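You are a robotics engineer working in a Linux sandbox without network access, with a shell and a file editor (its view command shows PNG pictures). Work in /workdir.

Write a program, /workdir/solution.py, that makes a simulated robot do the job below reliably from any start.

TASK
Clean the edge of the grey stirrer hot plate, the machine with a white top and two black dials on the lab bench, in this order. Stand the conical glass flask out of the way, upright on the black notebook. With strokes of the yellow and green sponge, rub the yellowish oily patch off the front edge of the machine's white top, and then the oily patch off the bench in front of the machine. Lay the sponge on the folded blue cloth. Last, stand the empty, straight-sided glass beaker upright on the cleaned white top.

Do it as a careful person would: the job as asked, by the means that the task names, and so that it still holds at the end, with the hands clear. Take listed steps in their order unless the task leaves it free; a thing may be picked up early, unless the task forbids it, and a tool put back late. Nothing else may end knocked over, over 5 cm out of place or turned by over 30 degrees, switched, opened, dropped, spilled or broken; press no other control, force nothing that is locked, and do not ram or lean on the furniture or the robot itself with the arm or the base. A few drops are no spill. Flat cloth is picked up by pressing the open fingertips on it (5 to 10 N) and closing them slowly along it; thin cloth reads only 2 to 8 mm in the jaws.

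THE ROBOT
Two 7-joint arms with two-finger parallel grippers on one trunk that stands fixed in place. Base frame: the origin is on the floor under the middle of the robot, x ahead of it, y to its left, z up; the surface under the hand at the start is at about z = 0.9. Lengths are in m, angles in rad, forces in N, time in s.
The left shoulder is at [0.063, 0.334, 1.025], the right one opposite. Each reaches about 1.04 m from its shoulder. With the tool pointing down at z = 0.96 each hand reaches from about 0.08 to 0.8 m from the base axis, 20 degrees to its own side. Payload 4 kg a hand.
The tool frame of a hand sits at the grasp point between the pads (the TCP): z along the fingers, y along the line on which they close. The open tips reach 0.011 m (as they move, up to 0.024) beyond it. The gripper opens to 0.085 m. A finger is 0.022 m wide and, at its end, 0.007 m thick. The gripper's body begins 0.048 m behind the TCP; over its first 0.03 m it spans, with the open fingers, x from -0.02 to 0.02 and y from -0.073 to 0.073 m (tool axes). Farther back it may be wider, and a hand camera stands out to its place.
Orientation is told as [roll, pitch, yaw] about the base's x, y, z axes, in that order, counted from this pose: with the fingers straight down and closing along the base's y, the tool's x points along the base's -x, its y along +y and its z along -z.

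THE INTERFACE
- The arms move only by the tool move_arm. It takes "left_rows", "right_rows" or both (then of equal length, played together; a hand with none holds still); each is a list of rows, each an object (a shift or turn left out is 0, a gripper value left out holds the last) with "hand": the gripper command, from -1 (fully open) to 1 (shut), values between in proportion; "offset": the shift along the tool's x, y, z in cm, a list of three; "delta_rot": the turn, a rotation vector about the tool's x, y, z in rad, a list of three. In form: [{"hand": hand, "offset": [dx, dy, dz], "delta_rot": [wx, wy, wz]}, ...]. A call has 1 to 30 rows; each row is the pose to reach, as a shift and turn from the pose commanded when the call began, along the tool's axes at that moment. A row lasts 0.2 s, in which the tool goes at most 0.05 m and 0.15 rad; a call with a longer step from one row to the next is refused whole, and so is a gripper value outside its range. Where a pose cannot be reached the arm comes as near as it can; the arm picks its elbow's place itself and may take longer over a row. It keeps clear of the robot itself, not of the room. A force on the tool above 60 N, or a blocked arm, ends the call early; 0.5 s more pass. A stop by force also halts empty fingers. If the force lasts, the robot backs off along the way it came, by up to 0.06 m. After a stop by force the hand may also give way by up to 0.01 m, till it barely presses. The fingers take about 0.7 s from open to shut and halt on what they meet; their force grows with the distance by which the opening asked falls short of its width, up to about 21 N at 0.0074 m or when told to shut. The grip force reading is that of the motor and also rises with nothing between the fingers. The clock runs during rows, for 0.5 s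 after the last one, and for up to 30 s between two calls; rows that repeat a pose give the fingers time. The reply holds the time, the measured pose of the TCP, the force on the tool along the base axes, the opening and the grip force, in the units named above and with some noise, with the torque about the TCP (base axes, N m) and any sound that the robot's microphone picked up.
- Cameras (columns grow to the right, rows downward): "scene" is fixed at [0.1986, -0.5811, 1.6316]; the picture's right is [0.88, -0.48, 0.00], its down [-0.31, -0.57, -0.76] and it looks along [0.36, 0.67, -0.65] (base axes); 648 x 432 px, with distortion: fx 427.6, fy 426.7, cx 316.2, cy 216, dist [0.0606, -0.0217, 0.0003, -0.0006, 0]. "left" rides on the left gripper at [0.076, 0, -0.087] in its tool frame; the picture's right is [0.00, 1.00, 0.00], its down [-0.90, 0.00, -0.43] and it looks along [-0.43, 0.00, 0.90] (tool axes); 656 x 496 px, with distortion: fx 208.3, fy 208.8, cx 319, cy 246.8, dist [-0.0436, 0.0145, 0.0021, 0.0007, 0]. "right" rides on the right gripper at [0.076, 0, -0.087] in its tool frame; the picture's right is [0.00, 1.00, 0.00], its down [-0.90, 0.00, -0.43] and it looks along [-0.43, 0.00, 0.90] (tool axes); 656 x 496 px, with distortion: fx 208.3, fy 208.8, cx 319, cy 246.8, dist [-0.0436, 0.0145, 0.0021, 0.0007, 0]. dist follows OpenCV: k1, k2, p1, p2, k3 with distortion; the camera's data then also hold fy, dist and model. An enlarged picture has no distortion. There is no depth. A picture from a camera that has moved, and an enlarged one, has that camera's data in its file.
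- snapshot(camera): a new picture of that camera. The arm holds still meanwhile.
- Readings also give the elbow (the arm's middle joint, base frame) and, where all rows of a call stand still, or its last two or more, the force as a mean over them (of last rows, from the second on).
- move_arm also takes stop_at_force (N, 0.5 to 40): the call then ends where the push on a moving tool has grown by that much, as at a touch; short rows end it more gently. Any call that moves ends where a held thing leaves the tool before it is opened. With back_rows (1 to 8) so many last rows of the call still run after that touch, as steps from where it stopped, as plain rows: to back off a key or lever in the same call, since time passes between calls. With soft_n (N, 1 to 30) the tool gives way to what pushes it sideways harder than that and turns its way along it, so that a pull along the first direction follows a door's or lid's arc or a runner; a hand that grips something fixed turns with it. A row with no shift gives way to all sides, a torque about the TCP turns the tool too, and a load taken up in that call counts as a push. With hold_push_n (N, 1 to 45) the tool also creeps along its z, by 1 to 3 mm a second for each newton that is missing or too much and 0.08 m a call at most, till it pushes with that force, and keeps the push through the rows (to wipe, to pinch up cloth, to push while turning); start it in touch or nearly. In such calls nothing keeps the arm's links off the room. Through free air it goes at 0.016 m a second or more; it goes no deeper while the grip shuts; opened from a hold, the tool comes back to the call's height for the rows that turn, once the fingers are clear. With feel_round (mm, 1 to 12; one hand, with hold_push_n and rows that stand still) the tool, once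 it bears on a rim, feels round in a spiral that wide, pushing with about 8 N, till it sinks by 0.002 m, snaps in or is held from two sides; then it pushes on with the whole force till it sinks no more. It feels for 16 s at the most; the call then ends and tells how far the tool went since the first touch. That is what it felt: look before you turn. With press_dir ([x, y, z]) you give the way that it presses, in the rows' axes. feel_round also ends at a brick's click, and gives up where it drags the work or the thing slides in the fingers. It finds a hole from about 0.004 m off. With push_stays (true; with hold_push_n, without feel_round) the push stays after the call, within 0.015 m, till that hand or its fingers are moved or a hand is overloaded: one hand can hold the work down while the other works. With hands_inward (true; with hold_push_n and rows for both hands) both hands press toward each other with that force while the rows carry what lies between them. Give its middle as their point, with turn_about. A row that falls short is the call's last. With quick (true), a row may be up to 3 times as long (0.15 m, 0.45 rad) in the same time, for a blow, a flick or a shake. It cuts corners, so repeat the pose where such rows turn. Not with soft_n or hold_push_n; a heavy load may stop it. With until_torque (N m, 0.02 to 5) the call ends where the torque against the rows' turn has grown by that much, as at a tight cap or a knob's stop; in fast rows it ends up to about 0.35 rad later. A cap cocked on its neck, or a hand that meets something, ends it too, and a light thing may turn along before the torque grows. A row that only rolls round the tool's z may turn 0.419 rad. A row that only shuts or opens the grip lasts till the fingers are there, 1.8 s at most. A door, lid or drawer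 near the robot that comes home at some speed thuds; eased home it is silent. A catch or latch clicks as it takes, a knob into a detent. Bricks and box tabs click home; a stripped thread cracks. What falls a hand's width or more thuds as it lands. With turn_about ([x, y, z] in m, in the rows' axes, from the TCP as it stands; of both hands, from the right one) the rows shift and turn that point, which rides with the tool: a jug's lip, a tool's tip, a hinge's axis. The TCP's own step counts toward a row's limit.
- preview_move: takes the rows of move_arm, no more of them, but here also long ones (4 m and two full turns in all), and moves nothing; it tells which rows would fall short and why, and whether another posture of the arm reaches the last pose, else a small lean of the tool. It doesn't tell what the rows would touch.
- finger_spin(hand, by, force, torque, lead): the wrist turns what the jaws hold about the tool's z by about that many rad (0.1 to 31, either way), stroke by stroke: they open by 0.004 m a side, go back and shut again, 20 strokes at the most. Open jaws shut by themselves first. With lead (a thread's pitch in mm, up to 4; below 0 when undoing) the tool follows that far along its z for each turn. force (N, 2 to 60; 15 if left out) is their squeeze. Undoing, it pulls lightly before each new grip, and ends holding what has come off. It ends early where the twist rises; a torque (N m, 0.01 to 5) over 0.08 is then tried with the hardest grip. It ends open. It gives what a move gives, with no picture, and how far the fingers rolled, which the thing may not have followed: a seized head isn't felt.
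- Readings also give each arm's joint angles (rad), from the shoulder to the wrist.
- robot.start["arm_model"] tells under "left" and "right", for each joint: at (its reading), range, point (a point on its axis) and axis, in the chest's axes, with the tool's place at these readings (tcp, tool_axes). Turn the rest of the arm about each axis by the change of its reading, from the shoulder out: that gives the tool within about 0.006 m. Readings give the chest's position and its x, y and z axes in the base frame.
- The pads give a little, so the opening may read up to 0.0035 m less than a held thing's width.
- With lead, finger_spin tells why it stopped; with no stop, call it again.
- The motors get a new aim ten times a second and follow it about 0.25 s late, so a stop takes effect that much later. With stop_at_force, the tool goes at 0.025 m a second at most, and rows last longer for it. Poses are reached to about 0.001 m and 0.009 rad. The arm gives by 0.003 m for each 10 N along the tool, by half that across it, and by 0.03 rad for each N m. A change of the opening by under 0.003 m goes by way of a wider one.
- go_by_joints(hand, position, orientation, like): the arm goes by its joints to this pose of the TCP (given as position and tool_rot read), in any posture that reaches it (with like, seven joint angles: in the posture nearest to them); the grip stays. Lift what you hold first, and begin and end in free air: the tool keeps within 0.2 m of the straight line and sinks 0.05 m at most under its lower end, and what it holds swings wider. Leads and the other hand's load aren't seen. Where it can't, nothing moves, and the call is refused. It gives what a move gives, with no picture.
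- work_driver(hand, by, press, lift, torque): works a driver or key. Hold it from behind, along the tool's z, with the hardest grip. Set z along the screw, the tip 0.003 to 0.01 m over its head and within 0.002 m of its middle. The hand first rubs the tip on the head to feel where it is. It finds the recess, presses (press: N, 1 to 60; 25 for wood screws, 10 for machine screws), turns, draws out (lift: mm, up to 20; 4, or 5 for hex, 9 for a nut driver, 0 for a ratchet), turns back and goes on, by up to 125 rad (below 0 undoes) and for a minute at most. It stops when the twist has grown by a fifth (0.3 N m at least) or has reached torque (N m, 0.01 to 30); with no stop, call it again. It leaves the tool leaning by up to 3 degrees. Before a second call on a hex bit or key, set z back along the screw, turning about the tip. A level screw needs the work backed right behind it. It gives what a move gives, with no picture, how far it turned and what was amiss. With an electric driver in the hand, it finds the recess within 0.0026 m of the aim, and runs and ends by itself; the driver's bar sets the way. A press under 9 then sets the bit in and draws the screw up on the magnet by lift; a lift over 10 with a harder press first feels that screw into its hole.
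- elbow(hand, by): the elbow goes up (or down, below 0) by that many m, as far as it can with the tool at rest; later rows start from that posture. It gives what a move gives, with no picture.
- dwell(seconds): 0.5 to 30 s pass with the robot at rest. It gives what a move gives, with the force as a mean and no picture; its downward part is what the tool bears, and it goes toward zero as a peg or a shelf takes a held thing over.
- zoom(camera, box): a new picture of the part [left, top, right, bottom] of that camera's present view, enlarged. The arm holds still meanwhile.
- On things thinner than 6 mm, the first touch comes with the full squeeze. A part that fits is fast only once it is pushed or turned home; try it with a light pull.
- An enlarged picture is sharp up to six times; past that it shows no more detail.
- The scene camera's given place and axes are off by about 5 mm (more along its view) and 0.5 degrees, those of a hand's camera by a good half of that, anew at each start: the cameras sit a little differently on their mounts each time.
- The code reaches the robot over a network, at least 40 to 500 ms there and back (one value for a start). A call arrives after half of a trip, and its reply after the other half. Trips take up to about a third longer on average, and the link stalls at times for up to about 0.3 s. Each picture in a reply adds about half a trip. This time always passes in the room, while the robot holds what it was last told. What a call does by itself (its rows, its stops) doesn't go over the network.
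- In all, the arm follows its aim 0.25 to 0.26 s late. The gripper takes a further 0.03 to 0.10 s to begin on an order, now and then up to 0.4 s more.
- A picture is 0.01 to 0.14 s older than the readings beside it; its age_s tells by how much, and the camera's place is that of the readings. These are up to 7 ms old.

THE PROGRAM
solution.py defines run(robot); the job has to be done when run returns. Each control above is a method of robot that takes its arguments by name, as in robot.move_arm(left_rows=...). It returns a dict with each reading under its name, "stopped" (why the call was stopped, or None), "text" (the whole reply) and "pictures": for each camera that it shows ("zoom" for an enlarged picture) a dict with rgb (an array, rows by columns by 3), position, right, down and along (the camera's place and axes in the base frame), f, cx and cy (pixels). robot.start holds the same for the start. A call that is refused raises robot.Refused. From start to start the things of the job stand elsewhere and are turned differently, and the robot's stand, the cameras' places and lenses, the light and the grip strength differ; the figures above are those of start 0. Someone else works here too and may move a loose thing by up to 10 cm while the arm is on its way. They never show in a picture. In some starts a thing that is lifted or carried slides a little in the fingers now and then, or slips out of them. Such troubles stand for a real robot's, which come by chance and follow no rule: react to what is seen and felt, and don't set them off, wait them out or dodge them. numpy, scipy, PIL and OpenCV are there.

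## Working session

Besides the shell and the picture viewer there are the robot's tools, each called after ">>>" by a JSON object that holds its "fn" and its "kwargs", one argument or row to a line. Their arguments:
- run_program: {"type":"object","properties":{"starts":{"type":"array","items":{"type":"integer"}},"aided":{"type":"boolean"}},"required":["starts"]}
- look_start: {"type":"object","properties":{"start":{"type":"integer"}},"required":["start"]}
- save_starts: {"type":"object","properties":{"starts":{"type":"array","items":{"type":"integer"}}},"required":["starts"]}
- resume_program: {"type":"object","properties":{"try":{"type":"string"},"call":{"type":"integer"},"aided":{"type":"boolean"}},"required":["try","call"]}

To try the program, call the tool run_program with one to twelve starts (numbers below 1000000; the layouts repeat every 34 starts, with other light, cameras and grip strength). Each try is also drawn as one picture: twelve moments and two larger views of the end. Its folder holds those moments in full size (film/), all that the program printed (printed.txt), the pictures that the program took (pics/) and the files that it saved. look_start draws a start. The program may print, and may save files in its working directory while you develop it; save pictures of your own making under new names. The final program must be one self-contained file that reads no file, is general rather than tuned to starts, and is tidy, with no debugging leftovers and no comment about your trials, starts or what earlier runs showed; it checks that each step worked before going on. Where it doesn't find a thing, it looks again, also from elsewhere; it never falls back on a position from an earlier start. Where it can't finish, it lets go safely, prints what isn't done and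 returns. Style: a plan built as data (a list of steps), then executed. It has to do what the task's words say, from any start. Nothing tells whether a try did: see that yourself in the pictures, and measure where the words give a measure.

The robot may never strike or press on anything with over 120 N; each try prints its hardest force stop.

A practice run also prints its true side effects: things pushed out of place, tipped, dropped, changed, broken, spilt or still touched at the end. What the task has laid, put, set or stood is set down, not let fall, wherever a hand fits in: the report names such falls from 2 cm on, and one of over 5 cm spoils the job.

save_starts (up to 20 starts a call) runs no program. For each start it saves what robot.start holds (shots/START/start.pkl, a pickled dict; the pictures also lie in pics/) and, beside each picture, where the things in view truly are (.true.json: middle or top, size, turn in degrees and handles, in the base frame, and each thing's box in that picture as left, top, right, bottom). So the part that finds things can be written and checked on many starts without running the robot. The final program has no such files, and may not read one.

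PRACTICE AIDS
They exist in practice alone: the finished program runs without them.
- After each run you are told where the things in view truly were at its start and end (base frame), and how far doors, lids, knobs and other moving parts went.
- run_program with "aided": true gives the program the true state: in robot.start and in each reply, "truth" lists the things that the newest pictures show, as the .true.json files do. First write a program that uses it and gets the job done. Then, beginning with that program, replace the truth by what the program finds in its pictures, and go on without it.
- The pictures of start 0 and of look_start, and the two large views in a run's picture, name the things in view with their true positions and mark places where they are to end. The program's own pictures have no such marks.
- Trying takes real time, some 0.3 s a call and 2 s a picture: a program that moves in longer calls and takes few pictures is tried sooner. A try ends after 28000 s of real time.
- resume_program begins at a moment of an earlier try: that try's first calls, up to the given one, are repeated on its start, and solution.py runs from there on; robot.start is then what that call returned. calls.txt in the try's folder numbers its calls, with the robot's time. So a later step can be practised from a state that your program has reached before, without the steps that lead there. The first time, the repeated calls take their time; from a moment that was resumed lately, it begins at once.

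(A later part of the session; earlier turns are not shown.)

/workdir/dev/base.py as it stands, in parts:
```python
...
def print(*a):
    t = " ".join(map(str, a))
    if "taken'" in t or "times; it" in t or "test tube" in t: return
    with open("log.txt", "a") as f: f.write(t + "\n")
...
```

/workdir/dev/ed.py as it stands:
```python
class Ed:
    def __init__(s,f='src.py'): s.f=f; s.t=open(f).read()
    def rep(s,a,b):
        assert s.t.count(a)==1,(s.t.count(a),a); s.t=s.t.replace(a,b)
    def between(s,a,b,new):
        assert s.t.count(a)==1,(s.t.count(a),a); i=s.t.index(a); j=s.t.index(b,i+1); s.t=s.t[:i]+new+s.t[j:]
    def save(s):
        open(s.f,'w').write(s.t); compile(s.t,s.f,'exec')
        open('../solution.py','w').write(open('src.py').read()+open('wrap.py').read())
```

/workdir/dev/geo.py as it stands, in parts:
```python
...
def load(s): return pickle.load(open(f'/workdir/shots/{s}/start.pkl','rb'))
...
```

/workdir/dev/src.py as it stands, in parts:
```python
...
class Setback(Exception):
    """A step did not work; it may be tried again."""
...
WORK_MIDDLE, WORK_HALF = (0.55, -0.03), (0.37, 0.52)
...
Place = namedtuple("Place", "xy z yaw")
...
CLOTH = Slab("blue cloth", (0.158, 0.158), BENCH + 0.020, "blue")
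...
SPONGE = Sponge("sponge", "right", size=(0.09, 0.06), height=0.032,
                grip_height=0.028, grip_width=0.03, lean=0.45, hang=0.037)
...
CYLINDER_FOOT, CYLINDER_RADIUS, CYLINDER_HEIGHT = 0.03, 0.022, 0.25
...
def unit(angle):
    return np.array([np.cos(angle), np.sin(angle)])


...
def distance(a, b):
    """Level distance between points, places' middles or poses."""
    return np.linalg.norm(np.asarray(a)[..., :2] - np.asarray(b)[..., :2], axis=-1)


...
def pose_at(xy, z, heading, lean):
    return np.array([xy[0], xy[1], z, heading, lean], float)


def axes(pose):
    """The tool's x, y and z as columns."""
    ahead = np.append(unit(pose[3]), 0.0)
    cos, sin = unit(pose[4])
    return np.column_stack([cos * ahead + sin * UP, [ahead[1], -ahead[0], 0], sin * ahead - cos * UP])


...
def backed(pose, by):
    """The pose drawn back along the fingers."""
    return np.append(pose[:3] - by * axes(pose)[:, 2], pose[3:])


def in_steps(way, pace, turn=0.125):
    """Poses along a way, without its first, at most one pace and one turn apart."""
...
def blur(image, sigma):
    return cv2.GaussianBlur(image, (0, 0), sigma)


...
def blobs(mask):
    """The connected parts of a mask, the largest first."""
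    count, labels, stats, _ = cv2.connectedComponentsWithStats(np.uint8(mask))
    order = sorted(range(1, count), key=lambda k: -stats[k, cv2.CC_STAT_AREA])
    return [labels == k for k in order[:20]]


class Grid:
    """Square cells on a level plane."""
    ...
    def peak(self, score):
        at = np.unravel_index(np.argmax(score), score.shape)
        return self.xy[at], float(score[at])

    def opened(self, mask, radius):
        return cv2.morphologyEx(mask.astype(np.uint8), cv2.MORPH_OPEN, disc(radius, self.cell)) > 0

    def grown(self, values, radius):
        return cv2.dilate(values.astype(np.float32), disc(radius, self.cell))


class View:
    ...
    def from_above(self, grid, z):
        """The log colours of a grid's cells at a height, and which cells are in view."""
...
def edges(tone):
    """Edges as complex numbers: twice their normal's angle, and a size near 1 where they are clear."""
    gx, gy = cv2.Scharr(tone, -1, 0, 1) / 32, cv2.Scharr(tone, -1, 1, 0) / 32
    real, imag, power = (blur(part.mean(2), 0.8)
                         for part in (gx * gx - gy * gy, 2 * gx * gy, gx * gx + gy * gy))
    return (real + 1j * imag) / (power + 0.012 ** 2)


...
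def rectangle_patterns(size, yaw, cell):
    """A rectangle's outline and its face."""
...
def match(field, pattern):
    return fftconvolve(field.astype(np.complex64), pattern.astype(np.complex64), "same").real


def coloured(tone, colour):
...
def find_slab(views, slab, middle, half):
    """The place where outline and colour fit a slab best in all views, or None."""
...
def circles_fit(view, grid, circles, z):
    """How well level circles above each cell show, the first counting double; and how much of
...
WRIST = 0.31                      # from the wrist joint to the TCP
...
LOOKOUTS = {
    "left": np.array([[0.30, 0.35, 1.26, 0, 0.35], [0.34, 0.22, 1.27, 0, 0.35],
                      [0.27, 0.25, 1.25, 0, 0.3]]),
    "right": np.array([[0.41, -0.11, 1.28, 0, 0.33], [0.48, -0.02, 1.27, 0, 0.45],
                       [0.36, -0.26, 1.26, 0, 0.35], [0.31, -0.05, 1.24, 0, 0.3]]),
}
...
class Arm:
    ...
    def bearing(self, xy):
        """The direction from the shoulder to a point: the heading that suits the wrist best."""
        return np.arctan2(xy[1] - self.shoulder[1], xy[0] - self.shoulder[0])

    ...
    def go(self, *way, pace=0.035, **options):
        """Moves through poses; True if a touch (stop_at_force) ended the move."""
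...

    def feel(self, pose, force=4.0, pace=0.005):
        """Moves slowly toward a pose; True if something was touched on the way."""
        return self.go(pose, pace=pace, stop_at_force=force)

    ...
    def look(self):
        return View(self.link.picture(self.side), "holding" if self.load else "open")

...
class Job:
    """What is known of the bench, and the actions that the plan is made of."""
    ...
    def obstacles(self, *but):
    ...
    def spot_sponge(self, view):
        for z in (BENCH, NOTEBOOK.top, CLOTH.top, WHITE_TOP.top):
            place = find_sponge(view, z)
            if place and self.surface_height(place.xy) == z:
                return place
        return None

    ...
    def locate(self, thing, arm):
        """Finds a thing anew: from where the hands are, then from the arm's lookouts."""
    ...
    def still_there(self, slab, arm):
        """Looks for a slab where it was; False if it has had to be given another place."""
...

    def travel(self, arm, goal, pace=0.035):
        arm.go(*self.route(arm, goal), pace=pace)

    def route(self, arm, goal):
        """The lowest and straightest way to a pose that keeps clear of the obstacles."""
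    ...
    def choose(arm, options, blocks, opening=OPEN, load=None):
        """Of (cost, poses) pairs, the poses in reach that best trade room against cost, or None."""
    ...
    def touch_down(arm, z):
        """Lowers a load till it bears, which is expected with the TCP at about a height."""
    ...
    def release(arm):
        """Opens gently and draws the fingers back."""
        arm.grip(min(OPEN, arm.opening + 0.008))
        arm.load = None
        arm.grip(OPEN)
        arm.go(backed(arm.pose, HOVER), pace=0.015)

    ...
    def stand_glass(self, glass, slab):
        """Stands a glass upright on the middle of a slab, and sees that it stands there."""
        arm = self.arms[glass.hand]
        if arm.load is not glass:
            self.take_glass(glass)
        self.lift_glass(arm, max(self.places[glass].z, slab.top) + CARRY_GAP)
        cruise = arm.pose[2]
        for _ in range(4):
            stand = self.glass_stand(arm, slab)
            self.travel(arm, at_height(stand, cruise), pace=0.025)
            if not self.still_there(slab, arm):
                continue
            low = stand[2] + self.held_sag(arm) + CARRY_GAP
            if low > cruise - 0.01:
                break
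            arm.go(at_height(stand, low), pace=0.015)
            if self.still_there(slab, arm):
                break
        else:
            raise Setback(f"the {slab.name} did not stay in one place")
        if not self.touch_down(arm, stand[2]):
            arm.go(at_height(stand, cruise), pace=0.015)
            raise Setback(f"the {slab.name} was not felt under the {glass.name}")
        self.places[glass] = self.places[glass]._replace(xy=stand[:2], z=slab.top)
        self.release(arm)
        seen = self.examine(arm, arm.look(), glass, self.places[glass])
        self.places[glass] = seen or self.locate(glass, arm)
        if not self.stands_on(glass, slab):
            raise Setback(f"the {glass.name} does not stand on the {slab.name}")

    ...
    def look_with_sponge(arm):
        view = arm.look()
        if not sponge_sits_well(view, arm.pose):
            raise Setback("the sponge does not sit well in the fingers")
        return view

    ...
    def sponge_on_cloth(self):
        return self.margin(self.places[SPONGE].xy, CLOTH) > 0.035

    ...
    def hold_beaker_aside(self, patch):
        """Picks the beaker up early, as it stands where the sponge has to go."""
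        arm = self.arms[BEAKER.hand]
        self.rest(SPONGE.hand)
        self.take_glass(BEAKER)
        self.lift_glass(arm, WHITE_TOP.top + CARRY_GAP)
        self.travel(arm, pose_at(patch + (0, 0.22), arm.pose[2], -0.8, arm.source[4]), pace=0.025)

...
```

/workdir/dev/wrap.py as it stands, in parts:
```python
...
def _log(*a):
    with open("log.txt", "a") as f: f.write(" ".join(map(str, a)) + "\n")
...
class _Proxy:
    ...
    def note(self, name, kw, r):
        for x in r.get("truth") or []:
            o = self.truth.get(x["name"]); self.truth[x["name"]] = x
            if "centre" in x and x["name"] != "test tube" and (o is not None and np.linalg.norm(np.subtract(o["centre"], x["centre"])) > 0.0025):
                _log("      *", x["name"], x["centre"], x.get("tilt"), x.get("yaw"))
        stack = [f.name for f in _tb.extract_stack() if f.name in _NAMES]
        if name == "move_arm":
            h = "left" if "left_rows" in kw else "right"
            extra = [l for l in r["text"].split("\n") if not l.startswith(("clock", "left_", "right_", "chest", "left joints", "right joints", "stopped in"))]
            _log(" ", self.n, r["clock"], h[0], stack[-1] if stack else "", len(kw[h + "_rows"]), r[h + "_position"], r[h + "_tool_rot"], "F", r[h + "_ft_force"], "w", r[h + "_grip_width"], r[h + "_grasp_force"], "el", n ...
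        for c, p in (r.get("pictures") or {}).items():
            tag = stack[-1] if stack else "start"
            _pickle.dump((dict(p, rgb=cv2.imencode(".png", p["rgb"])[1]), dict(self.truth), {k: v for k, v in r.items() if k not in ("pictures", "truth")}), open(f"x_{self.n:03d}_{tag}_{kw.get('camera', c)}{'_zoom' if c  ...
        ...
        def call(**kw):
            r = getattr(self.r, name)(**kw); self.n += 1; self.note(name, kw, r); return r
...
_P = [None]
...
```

```bash
cd /workdir/dev; python3 - <<'E'
from ed import Ed
e=Ed()
e.between("def find_slab(","def circles_fit(",'''def find_slab(views, slab, before=None):
    """The place where outline and colour fit a slab best in all views, or None. The place where
    it was before is given up only for a clearly better one."""
    grid = Grid(before.xy, 0.25, 0.004) if before else Grid(WORK_MIDDLE, WORK_HALF, 0.004)
    favour = 1 + 0.4 * (distance(grid.xy, before.xy) < 0.018) if before else 1
    layers = []
    for view in views:
        tone, seen = view.from_above(grid, slab.top)
        layers.append((edges(tone) * seen, coloured(tone, slab.colour) & seen, seen, view.slack))
    alike, in_view = (np.sum([layer[k] for layer in layers], 0) for k in (1, 2))
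    best, place = 0.2, None
    for yaw in np.radians(np.arange(-45, 45 if slab.size[0] == slab.size[1] else 135, 3)):
        outline, face = rectangle_patterns(slab.size, yaw, grid.cell)
        fit = sum(grid.grown(match(field, outline), slack) for field, _, _, slack in layers)
        cover = match(in_view, face)
        xy, score = grid.peak(favour * blur(fit / (cover + 0.5) * match(alike, face) / (cover + 0.01), 0.8))
        if score > best:
            best, place = score, Place(xy, slab.top, yaw)
    return place


''')
e.rep("find_slab([*views.values(), *earlier], thing, WORK_MIDDLE, WORK_HALF)","find_slab([*views.values(), *earlier], thing, self.places.get(thing))")
e.rep("find_slab([look()], slab, before.xy, 0.25)","find_slab([look()], slab, before)")
e.between("        for _ in range(5):\n            before, options = self.places[CLOTH]","    def sponge_on_cloth",'''        for _ in range(4):
            front, over = self.way_to_cloth(arm)
            self.travel(arm, front)
            self.look_with_sponge(arm)
            if self.still_there(CLOTH, arm):
                break
        else:
            raise Setback("the cloth did not stay in one place")
        arm.go(over, pace=0.02)
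        if not self.touch_down(arm, CLOTH.top + SPONGE.hang):
            arm.go(front, pace=0.02)
            raise Setback("the cloth was not felt under the sponge")
        self.release(arm)
        arm.go(front)
        self.still_there(CLOTH, arm)
        self.places[SPONGE] = self.spot_sponge(arm.look()) or self.locate(SPONGE, arm)
        if not self.sponge_on_cloth():
            raise Setback("the sponge does not lie on the cloth")

    def way_to_cloth(self, arm):
        """Poses in front of the cloth and just over it: coming in low keeps the wrist off the shelf."""
        xy, options = self.places[CLOTH].xy, []
        for turn, short in product(np.arange(-0.9, 0.91, 0.1), (0.005, 0.015, 0.03)):
            heading = arm.bearing(xy) + turn
            over = pose_at(xy - short * unit(heading), CLOTH.top + SPONGE.hang + 0.02, heading, SPONGE.lean)
            front = pose_at(xy - 0.19 * unit(heading), over[2] + 0.14, heading, SPONGE.lean)
            options.append((0.004 * abs(turn) + 0.5 * short, [front, over]))
        choice = self.choose(arm, options, self.obstacles())
        if choice is None:
            raise Setback("there is no room over the cloth")
        return choice

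''')
e.rep('''    return grid.opened(region & (yellow - bare > 0.05), 0.002), region
''','''    oil = np.zeros_like(region)
    for blob in blobs(grid.opened(region & (yellow - bare > 0.05), 0.002)):
        if blob.sum() * grid.cell ** 2 > SPECK_AREA:
            oil |= blob
    return oil, region
''')
e.rep("CYLINDER_FOOT, CYLINDER_RADIUS, CYLINDER_HEIGHT = 0.03, 0.022, 0.25\n","CYLINDER_FOOT, CYLINDER_RADIUS, CYLINDER_HEIGHT = 0.03, 0.022, 0.25\nSPECK_AREA = 1e-4                                    # the bench's own brown specks are smaller\n")
e.save()
E
cat > jt.py <<'E'

def run(robot):
    _P[0] = _Proxy(robot)
    job = Job(_P[0]); r = job.arms["right"]; l = job.arms["left"]
    def q(tag, a=r):
        R = job.link.readings; print(tag, np.round(R[a.side + "_joint angles"], 2).tolist(), np.round(R[a.side + "_elbow"], 2).tolist(), R["clock"])
    l.go(LOOKOUTS["left"][0]); q("left", l)
    r.go(LOOKOUTS["right"][0]); q("lookout")
    for p in ([0.608, 0.07, 1.2, 0.64, 0.65], [0.52, -0.12, 1.2, 0.35, 0.65], [0.436, -0.306, 1.15, 0.07, 0.65], [0.39, -0.31, 1.1, 0.07, 0.65]):
        r.go(np.array(p)); q(p)
    for p in np.linspace(r.pose, [0.5347, -0.16, 1.08, 2.0, 0.45], 6)[1:]:
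        r.go(p); q(p.round(2))
    r.go(np.array([0.447, -0.0365, 1.2, 0.66, 0.45])); q("oil")
    r.go(LOOKOUTS["right"][0]); q("lookout")
    R = job.link.readings
    print(robot.preview_move(right_rows=[{"offset": [30, -10, 10]}])["text"])
    out = job.link.call("go_by_joints", hand="right", position=R["right_position"], orientation=R["right_tool_rot"], like=[0.6, 0.2, 0, *R["right_joint angles"][3:]])
    print(out["text"][:200]); q("after")
    print(robot.preview_move(right_rows=[{"offset": [10, -10, 10]}]))
E
cat src.py wrap.py jt.py > ../solution.py
```

```text
(no output)
```

>>> {"fn": "run_program", "kwargs": {
  "starts": [1],
  "aided": true
}}

```text
start 1: the program ran to its end; ended at 42 s after 16 calls; force stops 0; side effects: none; picture: runs/010_start1/film.png
truly, at the start (base frame, m): conical flask middle [0.608, 0.07, 1.072], turned 90.0 degrees; notebook middle [0.44, -0.306, 0.906], turned -171.0 degrees; sponge middle [0.516, -0.117, 0.916]; folded cleaning cloth middle [0.69, -0.16, 0.91], turned 90.0 degrees; lab beaker middle [0.336, 0.161, 0.947], turned -16.0 degrees; plate top [0.628, 0.07, 1.0], turned -90.0 degrees; lab balance side door middle [0.568, 0.239, 1.091], slid to 0.0 (shut 0.0, open 0.108); stirrer plate heat dial middle [0.471, 0.115, 0.95], turned to 270.0 degrees (shut 270.0, open 0.0); stirrer plate stir dial middle [0.471, 0.025, 0.95], turned to 0.0 degrees (shut 0.0, open 180.0); lab balance tare button middle [0.423, 0.278, 0.951], slid to -0.0 (shut 0.0, open 0.002); stirring rod middle [0.318, -0.35, 0.903], turned -87.0 degrees; stirrer plate middle [0.613, 0.07, 0.95], turned -90.0 degrees; balance pan middle [0.568, 0.34, 0.993], turned 90.0 degrees; lab balance middle [0.543, 0.34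, 1.055], turned -90.0 degrees; measuring cylinder middle [0.668, -0.32, 1.025], turned -90.0 degrees
truly, at the end (base frame, m): conical flask middle [0.608, 0.07, 1.072], turned 90.0 degrees; notebook middle [0.44, -0.306, 0.906], turned -171.0 degrees; sponge middle [0.516, -0.117, 0.916]; folded cleaning cloth middle [0.69, -0.16, 0.91], turned 90.0 degrees; lab beaker middle [0.336, 0.161, 0.947], turned -16.0 degrees; plate top [0.628, 0.07, 1.0], turned -90.0 degrees; lab balance side door middle [0.568, 0.239, 1.091], slid to 0.0 (shut 0.0, open 0.108); lab balance tare button middle [0.423, 0.278, 0.951], slid to -0.0 (shut 0.0, open 0.002); stirrer plate stir dial middle [0.471, 0.025, 0.95], turned to 0.0 degrees (shut 0.0, open 180.0); balance pan middle [0.568, 0.34, 0.993], turned 90.0 degrees; lab balance middle [0.543, 0.34, 1.055], turned -90.0 degrees; stirrer plate heat dial middle [0.471, 0.115, 0.95], turned to 270.0 degrees (shut 270.0, open 0.0); stirrer plate middle [0.613, 0.07, 0.95], turned -90.0 degrees; measuring cylinder middle [0.668, -0.32, 1.025], turned -90.0 degrees
truly, parts that move: lab balance side door slides from 0 (shut) to 108 (open) mm: 0 at the start, 0 to 0 on the way, 0 at the end; stirrer plate heat dial turns from 270 (shut) to 0 (open) degrees: 270 at the start, 270 to 270 on the way, 270 at the end; stirrer plate stir dial turns from 0 (shut) to 180 (open) degrees: 0 at the start, 0 to 0 on the way, 0 at the end; lab balance tare button slides from 0 (shut) to 2 (open) mm: -0 at the start, -0 to -0 on the way, -0 at the end; right lab bench gas tap turns from 0 (shut) to 88 (open) degrees: 0 at the start, 0 to 0 on the way, 0 at the end
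: [-0.3, -0.6, -0.6]
left_torque: [-0.01, 0.02, 0.0]
left_grip_width: 0.0852
left_grasp_force: 0.0
l
after [0.58, 0.12, -0.17, 1.02, 0.24, 1.75, -0.67] [0.11, -0.31, 1.44] 41.8
{'stopped': None, 'text': 'every row is in reach', 'every row is in reach': '', 'truth': [{'name': 'conical flask', 'centre': [0.608, 0.07, 1.072], 'size': [0.084, 0.084, 0.145], 'yaw': 90.0, 'tilt': 0, 'foot_top_z': [1.0, 1.145]}, {'name': 'notebook', 'centre': [0.44, -0.306, 0.906], 'size': [0.155, 0.21, 0.013], 'yaw': -171.0, 'tilt': 0, 'foot_top_z': [0.9, 0.913]}, {'name': 'sponge', 'centre': [0.516, -0.117, 0.916], 'corners': [[0.47, -0.09, 0.917], [0.508, -0.17, 0.929], [0.562, -0.144, 0.917], [0.524, -0.064, 0.903]], 'top_z': 0.932}, {'name': 'folded cleaning cloth', 'centre': [0.69, -0.16, 0.91], 'size': [0.161, 0.168, 0.02], 'yaw': 90.0, 'tilt': 0, 'foot_top_z': [0.899, 0.921]}, {'name': 'lab beaker', 'centre': [0.336, 0.161, 0.947], 'size': [0.075, 0.071, 0.095], 'yaw': -16.0, 'tilt': 0, 'foot_top_z': [0.9, 0.995]}, {'name': 'plate', 'top': [0.628, 0.07, 1.0], 'size': [0.132, 0.132], 'yaw': -90.0}, {'name': 'lab balance side door', 'centre': [0.568, 0.239, 1.091], 'handles': [[0.513, 0.222, 1.097]], 'moves': 'slides', 'axis': [1.0, 0.0, 0.0], 'now': 0.0, 'shut_open': [0.0, 0.108]}, {'name': 'lab balance tare button', 'centre': [0.423, 0.278, 0.951], 'handles': [[0.423, 0.278, 0.954]], 'moves': 'slides', 'axis': [0.0, 0.0, -1.0], 'now': -0.0, 'shut_open': [0.0, 0.002]}, {'name': 'stirrer plate stir dial', 'centre': [0.471, 0.025, 0.95], 'handles': [[0.473, 0.025, 0.949]], 'moves': 'turns', 'axis': [0.99, 0.0, -0.15], 'pivot': [0.482, 0.025, 0.948], 'now': 0.0, 'shut_open': [0.0, 180.0]}, {'name': 'balance pan', 'centre': [0.568, 0.34, 0.993], 'size': [0.09, 0.09, 0.016], 'yaw': 90.0, 'tilt':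 0, 'foot_top_z': [0.985, 1.001]}, {'name': 'lab balance', 'centre': [0.543, 0.34, 1.055], 'size': [0.21, 0.33, 0.31], 'yaw': -90.0, 'tilt': 0, 'foot_top_z': [0.9, 1.21]}, {'name': 'stirrer plate heat dial', 'centre': [0.471, 0.115, 0.95], 'handles': [[0.473, 0.115, 0.949]], 'moves': 'turns', 'axis': [-0.99, 0.0, 0.15], 'pivot': [0.482, 0.115, 0.948], 'now': 270.0, 'shut_open': [270.0, 0.0]}, {'name': 'stirrer plate', 'centre': [0.613, 0.07, 0.95], 'size': [0.2, 0.271, 0.1], 'yaw': -90.0, 'tilt': 0, 'foot_top_z': [0.9, 1.0]}, {'name': 'measuring cylinder', 'centre': [0.668, -0.32, 1.025], 'size': [0.066, 0.057, 0.25], 'yaw': -90.0, 'tilt': 0, 'foot_top_z': [0.9, 1.15]}], 'pictures': {}}
```

```bash
cd /workdir; cut -c1-330 runs/010_start1/printed.txt | head -20
```

```text
left [-0.06, -0.37, 0.04, 1.5, -0.02, 1.66, 0.1] [-0.09, 0.33, 1.42] 6.1
lookout [0.78, 0.11, 0.07, 1.03, 0.2, 1.74, -0.65] [0.1, -0.3, 1.44] 12.2
[0.608, 0.07, 1.2, 0.64, 0.65] [0.62, 0.44, -0.0, 1.01, -0.0, 1.04, 0.02] [0.21, -0.23, 1.4] 14.9
[0.52, -0.12, 1.2, 0.35, 0.65] [0.55, 0.01, 0.08, 1.55, 0.08, 0.94, -0.14] [0.06, -0.33, 1.45] 17.0
[0.436, -0.306, 1.15, 0.07, 0.65] [0.41, -0.31, 0.23, 1.97, 0.18, 0.84, -0.17] [-0.06, -0.39, 1.42] 19.4
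[0.39, -0.31, 1.1, 0.07, 0.65] [0.37, -0.42, 0.19, 2.19, 0.21, 0.72, -0.22] [-0.1, -0.4, 1.41] 20.7
[ 0.42 -0.28  1.1   0.46  0.61] [0.74, -0.35, 0.6, 2.1, 0.01, 0.75, 0.33] [-0.04, -0.43, 1.42] 22.4
[ 0.45 -0.25  1.09  0.84  0.57] [1.22, -0.24, 1.16, 1.94, -0.24, 0.9, 0.93] [0.04, -0.43, 1.44] 24.1
[ 0.48 -0.22  1.09  1.23  0.53] [2.0, -0.35, 1.81, 1.72, -0.14, 1.09, 1.14] [0.13, -0.45, 1.42] 25.9
[ 0.51 -0.19  1.08  1.61  0.49] [2.38, -0.58, 1.92, 1.45, 0.08, 1.31, 1.25] [0.23, -0.48, 1.38] 27.7
[ 0.53 -0.16  1.08  2.    0.45] [2.67, -0.78, 1.93, 1.13, 0.27, 1.6, 1.44] [0.33, -0.45, 1.33] 29.4
oil [2.88, -0.12, 2.15, 1.4, 0.13, 1.23, -0.06] [0.11, -0.32, 1.44] 32.5
lookout [2.93, -0.18, 1.98, 1.06, 0.43, 1.78, -0.78] [0.13, -0.33, 1.44] 34.7
right hand would fall short: row 1 (row 1: joint 1 at its end (1 is at the shoulder); short by 0.28 m and 0.0 rad; no clear posture reaches the last pose from here)
clock: 41.8
left_position: [0.2998, 0.3499, 1.2603]
left_tool_rot: [0.0, 0.351, 3.136]
left_ft_force: [-0.3, -0.6, -0.6]
left_torque: [-0.01, 0.02, 0.0]
left_grip_width: 0.0852
```

```bash
cd /workdir/dev; cat > jt.py <<'E'

def run(robot):
    _P[0] = _Proxy(robot)
    job = Job(_P[0]); r = job.arms["right"]; l = job.arms["left"]
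    def hop(a, goal, pace=0.1, turn=0.6):
        for p in in_steps([a.pose, np.array(goal)], pace, turn):
            R = job.link.readings; like = list(R[a.side + "_joint angles"])
            b = a.bearing(backed(p, WRIST)); like[0], like[2], like[6] = b, 0.0, p[3] - b
            try:
                o = job.link.call("go_by_joints", hand=a.side, position=p[:3].tolist(), orientation=Rotation.from_matrix(axes(p) * [-1, 1, -1]).as_euler("xyz").tolist(), like=[float(x) for x in like])
            except Setback as e:
                _log(e); continue
            _log(a.side[0], p.round(2).tolist(), "b %.2f" % b, np.round(R[a.side + "_joint angles"], 2).tolist(), R["clock"], "err", np.round(1000 * (a.pose - p)).tolist(), o["stopped"] or "")
    hop(l, LOOKOUTS["left"][0], 0.2, 1.2)
    hop(r, LOOKOUTS["right"][0], 0.2, 1.2)
    for p in ([0.608, 0.07, 1.22, 0.64, 0.65], [0.436, -0.306, 1.2, 0.07, 0.65], [0.39, -0.31, 1.1, 0.07, 0.65], [0.5347, -0.16, 1.08, 2.0, 0.45], [0.447, -0.0365, 1.2, 0.66, 0.45]):
        hop(r, p)
    hop(r, LOOKOUTS["right"][0])
    for p in ([0.33, 0.3, 1.1, 0.8, 0.25], [0.45, 0.15, 1.1, -0.4, 0.25], [0.33, 0.2, 1.1, -1.6, 0.25]):
        hop(l, p)
E
cat src.py wrap.py jt.py > ../solution.py
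```

```text
(no output)
```

>>> {"fn": "run_program", "kwargs": {
  "starts": [1],
  "aided": true
}}

```text
start 1: the program ran to its end; ended at 95 s after 32 calls; force stops 0; side effects: none; picture: runs/011_start1/film.png
truly, at the start (base frame, m): conical flask middle [0.608, 0.07, 1.072], turned 90.0 degrees; notebook middle [0.44, -0.306, 0.906], turned -171.0 degrees; sponge middle [0.516, -0.117, 0.916]; folded cleaning cloth middle [0.69, -0.16, 0.91], turned 90.0 degrees; lab beaker middle [0.336, 0.161, 0.947], turned -16.0 degrees; plate top [0.628, 0.07, 1.0], turned -90.0 degrees; lab balance side door middle [0.568, 0.239, 1.091], slid to 0.0 (shut 0.0, open 0.108); stirrer plate heat dial middle [0.471, 0.115, 0.95], turned to 270.0 degrees (shut 270.0, open 0.0); stirrer plate stir dial middle [0.471, 0.025, 0.95], turned to 0.0 degrees (shut 0.0, open 180.0); lab balance tare button middle [0.423, 0.278, 0.951], slid to -0.0 (shut 0.0, open 0.002); stirring rod middle [0.318, -0.35, 0.903], turned -87.0 degrees; stirrer plate middle [0.613, 0.07, 0.95], turned -90.0 degrees; balance pan middle [0.568, 0.34, 0.993], turned 90.0 degrees; lab balance middle [0.543, 0.34, 1.055], turned -90.0 degrees; measuring cylinder middle [0.668, -0.32, 1.025], turned -90.0 degrees
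truly, at the end (base frame, m): conical flask middle [0.608, 0.07, 1.072], turned 90.0 degrees; notebook middle [0.44, -0.306, 0.906], turned -171.0 degrees; sponge middle [0.516, -0.117, 0.916]; folded cleaning cloth middle [0.69, -0.16, 0.91], turned 90.0 degrees; lab beaker middle [0.336, 0.161, 0.947], turned -16.0 degrees; plate top [0.628, 0.07, 1.0], turned -90.0 degrees; lab balance tare button middle [0.423, 0.278, 0.951], slid to -0.0 (shut 0.0, open 0.002); stirrer plate heat dial middle [0.471, 0.115, 0.95], turned to 270.0 degrees (shut 270.0, open 0.0); stirrer plate stir dial middle [0.471, 0.025, 0.95], turned to 0.0 degrees (shut 0.0, open 180.0); lab balance side door middle [0.568, 0.239, 1.091], slid to 0.0 (shut 0.0, open 0.108); balance pan middle [0.568, 0.34, 0.993], turned 90.0 degrees; lab balance middle [0.543, 0.34, 1.055], turned -90.0 degrees; stirrer plate middle [0.613, 0.07, 0.95], turned -90.0 degrees; top lab bench drawer middle [0.567, 0.191, 0.776], slid to 0.0 (shut 0.0, open 0.525); measuring cylinder middle [0.668, -0.32, 1.025], turned -90.0 degrees
truly, parts that move: lab balance side door slides from 0 (shut) to 108 (open) mm: 0 at the start, 0 to 0 on the way, 0 at the end; stirrer plate heat dial turns from 270 (shut) to 0 (open) degrees: 270 at the start, 270 to 270 on the way, 270 at the end; stirrer plate stir dial turns from 0 (shut) to 180 (open) degrees: 0 at the start, 0 to 0 on the way, 0 at the end; lab balance tare button slides from 0 (shut) to 2 (open) mm: -0 at the start, -0 to -0 on the way, -0 at the end; top lab bench drawer slides from 0 (shut) to 525 (open) mm: 0 at the start, 0 to 0 on the way, 0 at the end; right lab bench gas tap turns from 0 (shut) to 88 (open) degrees: 0 at the start, 0 to 0 on the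 way, 0 at the end
```

```bash
cd /workdir; cut -c1-200 runs/011_start1/log.txt
```

```text
l [0.34, 0.19, 1.22, -2.09, 0.12] b -0.36 [-0.67, 0.5, -1.86, 1.25, 0.42, 1.94, 1.06] 5.4 err [0.0, -0.0, -0.0, 2.0, -2.0] 
l [0.32, 0.27, 1.24, -1.05, 0.23] b -0.01 [1.39, -0.39, 0.77, 1.44, 0.18, 1.77, 0.47] 12.9 err [-1.0, -0.0, -0.0, -1.0, 1.0] 
l [0.3, 0.35, 1.26, 0.0, 0.35] b 0.12 [0.16, -0.37, 0.14, 1.5, 0.06, 1.66, -0.01] 17.0 err [0.0, -0.0, -0.0, 3.0, -1.0] 
r [0.36, -0.15, 1.23, 2.09, 0.11] b 0.46 [0.52, 0.12, 0.11, 1.15, -0.13, 1.88, 1.64] 20.9 err [0.0, 0.0, -0.0, 3.0, 0.0] 
r [0.38, -0.13, 1.25, 1.05, 0.22] b 0.47 [0.58, 0.06, 0.14, 1.14, -0.14, 1.75, 0.57] 24.9 err [0.0, 0.0, 0.0, -4.0, 2.0] 
r [0.41, -0.11, 1.28, 0.0, 0.33] b 0.74 [0.79, 0.11, 0.09, 1.04, 0.2, 1.74, -0.65] 29.3 err [-0.0, 0.0, -0.0, -2.0, 0.0] 
r [0.48, -0.05, 1.26, 0.21, 0.44] b 0.73 [0.63, 0.22, -0.12, 1.02, 0.24, 1.53, -0.5] 30.9 err [0.0, -0.0, -0.0, -1.0, -4.0] 
      * cap [0.888, 0.08, 1.349] 0 -70.0
r [0.54, 0.01, 1.24, 0.43, 0.54] b 0.70 [0.59, 0.32, -0.15, 0.99, 0.21, 1.31, -0.3] 32.4 err [0.0, 0.0, -0.0, 0.0, -2.0] 
      * cap [0.888, -0.03, 1.349] 0 -60.0
      * cap [0.888, 0.19, 1.349] 0 -80.0
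r [0.61, 0.07, 1.22, 0.64, 0.65] b 0.64 [0.56, 0.46, -0.13, 0.91, 0.07, 1.13, -0.02] 34.1 err [0.0, 0.0, -1.0, 1.0, -4.0] 
      * cap [0.888, -0.03, 1.349] 0 -60.0
      * cap [0.888, 0.08, 1.349] 0 -70.0
r [0.57, -0.01, 1.22, 0.53, 0.65] b 0.59 [0.51, 0.26, -0.1, 1.21, 0.08, 1.02, -0.09] 35.8 err [0.0, -0.0, 0.0, -0.0, 2.0] 
      * cap [0.888, -0.03, 1.349] 0 -60.0
r [0.54, -0.08, 1.21, 0.41, 0.65] b 0.53 [0.35, 0.1, -0.18, 1.42, 0.1, 0.98, -0.14] 37.4 err [-0.0, -0.0, -0.0, 1.0, -1.0] 
r [0.5, -0.16, 1.21, 0.3, 0.65] b 0.44 [0.28, -0.05, -0.13, 1.59, 0.07, 0.96, -0.13] 38.9 err [-0.0, -0.0, 0.0, 1.0, 1.0] 
r [0.47, -0.23, 1.2, 0.18, 0.65] b 0.30 [0.22, -0.19, -0.04, 1.72, 0.04, 0.96, -0.08] 40.3 err [-0.0, -0.0, 0.0, 4.0, -0.0] 
r [0.44, -0.31, 1.2, 0.07, 0.65] b 0.08 [0.08, -0.3, 0.02, 1.81, -0.0, 0.98, 0.01] 41.5 err [-0.0, -0.0, 0.0, 2.0, 1.0] 
r [0.41, -0.31, 1.15, 0.07, 0.65] b 0.08 [0.08, -0.36, 0.02, 2.0, 0.0, 0.85, 0.01] 42.9 err [-0.0, 0.0, -0.0, -0.0, 1.0] 
r [0.39, -0.31, 1.1, 0.07, 0.65] b 0.08 [0.04, -0.4, 0.0, 2.18, -0.02, 0.71, 0.04] 44.3 err [-0.0, -0.0, 0.0, 1.0, 1.0] 
r [0.43, -0.27, 1.1, 0.55, 0.6] b -0.14 [0.18, -0.21, 0.27, 2.05, -0.4, 0.84, 0.85] 47.5 err [0.0, -0.0, -0.0, 3.0, -1.0] 
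r [0.46, -0.24, 1.09, 1.04, 0.55] b -0.13 [-0.31, 0.06, -0.19, 1.81, -0.55, 1.1, 1.38] 49.9 err [0.0, -0.0, 0.0, 1.0, -2.0] 
r [0.5, -0.2, 1.09, 1.52, 0.5] b -0.03 [0.13, 0.3, 0.23, 1.5, -0.57, 1.4, 1.72] 52.0 err [-0.0, 1.0, 0.0, 1.0, -1.0] 
r [0.53, -0.16, 1.08, 2.0, 0.45] b 0.10 [0.01, 0.56, -0.15, 1.1, -0.35, 1.62, 1.86] 53.9 err [-0.0, -0.0, -0.0, -4.0, -1.0] 
r [0.51, -0.12, 1.12, 1.55, 0.45] b 0.18 [0.11, 0.33, -0.09, 1.32, -0.41, 1.41, 1.4] 56.1 err [0.0, 1.0, -0.0, -4.0, -2.0] 
r [0.48, -0.08, 1.16, 1.11, 0.45] b 0.37 [0.27, 0.16, -0.1, 1.42, -0.3, 1.23, 0.79] 58.8 err [-0.0, -0.0, 0.0, 1.0, 2.0] 
r [0.45, -0.04, 1.2, 0.66, 0.45] b 0.66 [0.7, 0.09, 0.07, 1.37, -0.02, 1.24, 0.03] 61.9 err [-1.0, -0.0, 0.0, 3.0, -3.0] 
r [0.43, -0.07, 1.24, 0.33, 0.39] b 0.72 [0.76, 0.08, 0.07, 1.23, 0.13, 1.47, -0.35] 63.9 err [-0.0, -0.0, -0.0, 0.0, 0.0] 
r [0.41, -0.11, 1.28, 0.0, 0.33] b 0.74 [0.79, 0.11, 0.08, 1.03, 0.21, 1.74, -0.64] 65.6 err [0.0, 0.0, 0.0, 1.0, 0.0] 
l [0.32, 0.32, 1.18, 0.4, 0.3] b -0.26 [-0.95, -0.45, -0.55, 1.71, -0.24, 1.52, -0.02] 69.3 err [0.0, 0.0, -0.0, 3.0, -2.0] 
l [0.33, 0.3, 1.1, 0.8, 0.25] b -0.39 [-1.72, -0.88, -0.74, 1.87, -0.63, 1.69, 0.15] 72.2 err [-0.0, -1.0, -0.0, -1.0, 1.0] 
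l [0.39, 0.22, 1.1, 0.2, 0.25] b -0.46 [-1.55, -0.69, -1.02, 1.76, -0.67, 1.52, 0.33] 73.9 err [-0.0, 0.0, -0.0, -3.0, -4.0] 
l [0.45, 0.15, 1.1, -0.4, 0.25] b -0.45 [0.26, 0.11, -0.2, 1.6, 0.04, 1.18, -0.07] 79.5 err [0.0, -0.0, -0.0, 1.0, -2.0] 
l [0.41, 0.17, 1.1, -0.8, 0.25] b -0.37 [-0.26, 0.04, -0.63, 1.69, -0.09, 1.2, 0.46] 82.0 err [-0.0, -0.0, 0.0, 4.0, 1.0] 
l [0.37, 0.18, 1.1, -1.2, 0.25] b -0.28 [1.21, -0.11, 0.86, 1.78, -0.1, 1.26, 0.87] 86.9 err [0.0, 0.0, 1.0, 3.0, -1.0] 
l [0.33, 0.2, 1.1, -1.6, 0.25] b -0.21 [-0.88, 0.48, -1.79, 1.75, 0.34, 1.41, 0.78] 94.9 err [-3.0, -27.0, -19.0, -140.0, -88.0] stopped (left hand): the arm was blocked (upper arm on something outsid
```

```bash
cd /workdir/dev; tail -1 ../runs/011_start1/log.txt; python3 - <<'E'
from geo import *
m=load(1)['arm_model']
for s in m: print(s,np.round(m[s]['axis'],2).tolist(),m[s]['at'])
from ed import Ed
e=Ed()
e.rep('''    def feel(self, pose''','''    def swing(self, goal):
        """Moves through free air in short hops, each to the posture with the elbow up. Left to
        itself on a long move, the elbow wanders round the shoulder till a joint is at its end."""
        mirror = -np.sign(self.shoulder[1])
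        for pose in in_steps([self.pose, goal], 0.1, turn=0.6):
            bearing = self.bearing(backed(pose, WRIST))
            like = np.array(self.link.readings[self.side + "_joint angles"])
            like[[0, 2, 6]] = mirror * bearing, 0.0, mirror * (pose[3] - bearing)
            orientation = Rotation.from_matrix(axes(pose) * [-1, 1, -1]).as_euler("xyz")
            stopped = self.link.call("go_by_joints", hand=self.side, position=pose[:3].tolist(),
                                     orientation=orientation.tolist(), like=like.tolist())["stopped"]
            if stopped:
                raise Setback(stopped)

    def feel(self, pose''')
e.rep('''        arm.go(*self.route(arm, goal), pace=pace)
''','''        for pose in self.route(arm, goal):
            if distance(pose, arm.pose) > 0.05 or abs(pose[3] - arm.pose[3]) > 0.3:
                arm.swing(pose)
            elif np.any(np.abs(pose - arm.pose) > (0.003, 0.003, 0.003, 0.02, 0.02)):
                arm.go(pose, pace=pace)
''')
e.rep("    def travel(self, arm, goal, pace=0.035):","    def travel(self, arm, goal, pace=0.025):")
e.t=e.t.replace("cruise), pace=0.025)","cruise))").replace("arm.source[4]), pace=0.025)","arm.source[4]))")
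e.save()
w=Ed('wrap.py')
w.rep('''        if name == "move_arm":
            h = "left" if "left_rows" in kw else "right"''','''        if name in ("move_arm", "go_by_joints"):
            h = kw.get("hand") or ("left" if "left_rows" in kw else "right")''')
w.rep('len(kw[h + "_rows"])','len(kw.get(h + "_rows", [])) or "J"')
w.rep('x["name"] != "test tube"','x["name"] not in ("test tube", "cap")')
w.save()
E
```

```text
l [0.33, 0.2, 1.1, -1.6, 0.25] b -0.21 [-0.88, 0.48, -1.79, 1.75, 0.34, 1.41, 0.78] 94.9 err [-3.0, -27.0, -19.0, -140.0, -88.0] stopped (left hand): the arm was blocked (upper arm on something outside); the commanded pose is now the measured one
left [[0.0, 0.0, -1.0], [0.54, 0.84, 0.0], [0.13, -0.08, 0.99], [0.6, 0.8, -0.01], [0.78, -0.58, 0.22], [0.6, 0.8, 0.0], [0.0, 0.0, -1.0]] [0.56776, 0.15376, -0.07505, 1.19398, 0.01274, 1.7942, 2.50298]
right [[0.0, 0.0, 1.0], [-0.53, 0.85, 0.0], [-0.02, -0.01, -1.0], [-0.5, 0.87, -0.0], [-0.85, -0.49, -0.21], [-0.5, 0.87, 0.0], [0.0, 0.0, 1.0]] [0.55292, 0.02356, 0.03403, 1.33884, -0.00087, 1.77919, 2.62253]
```

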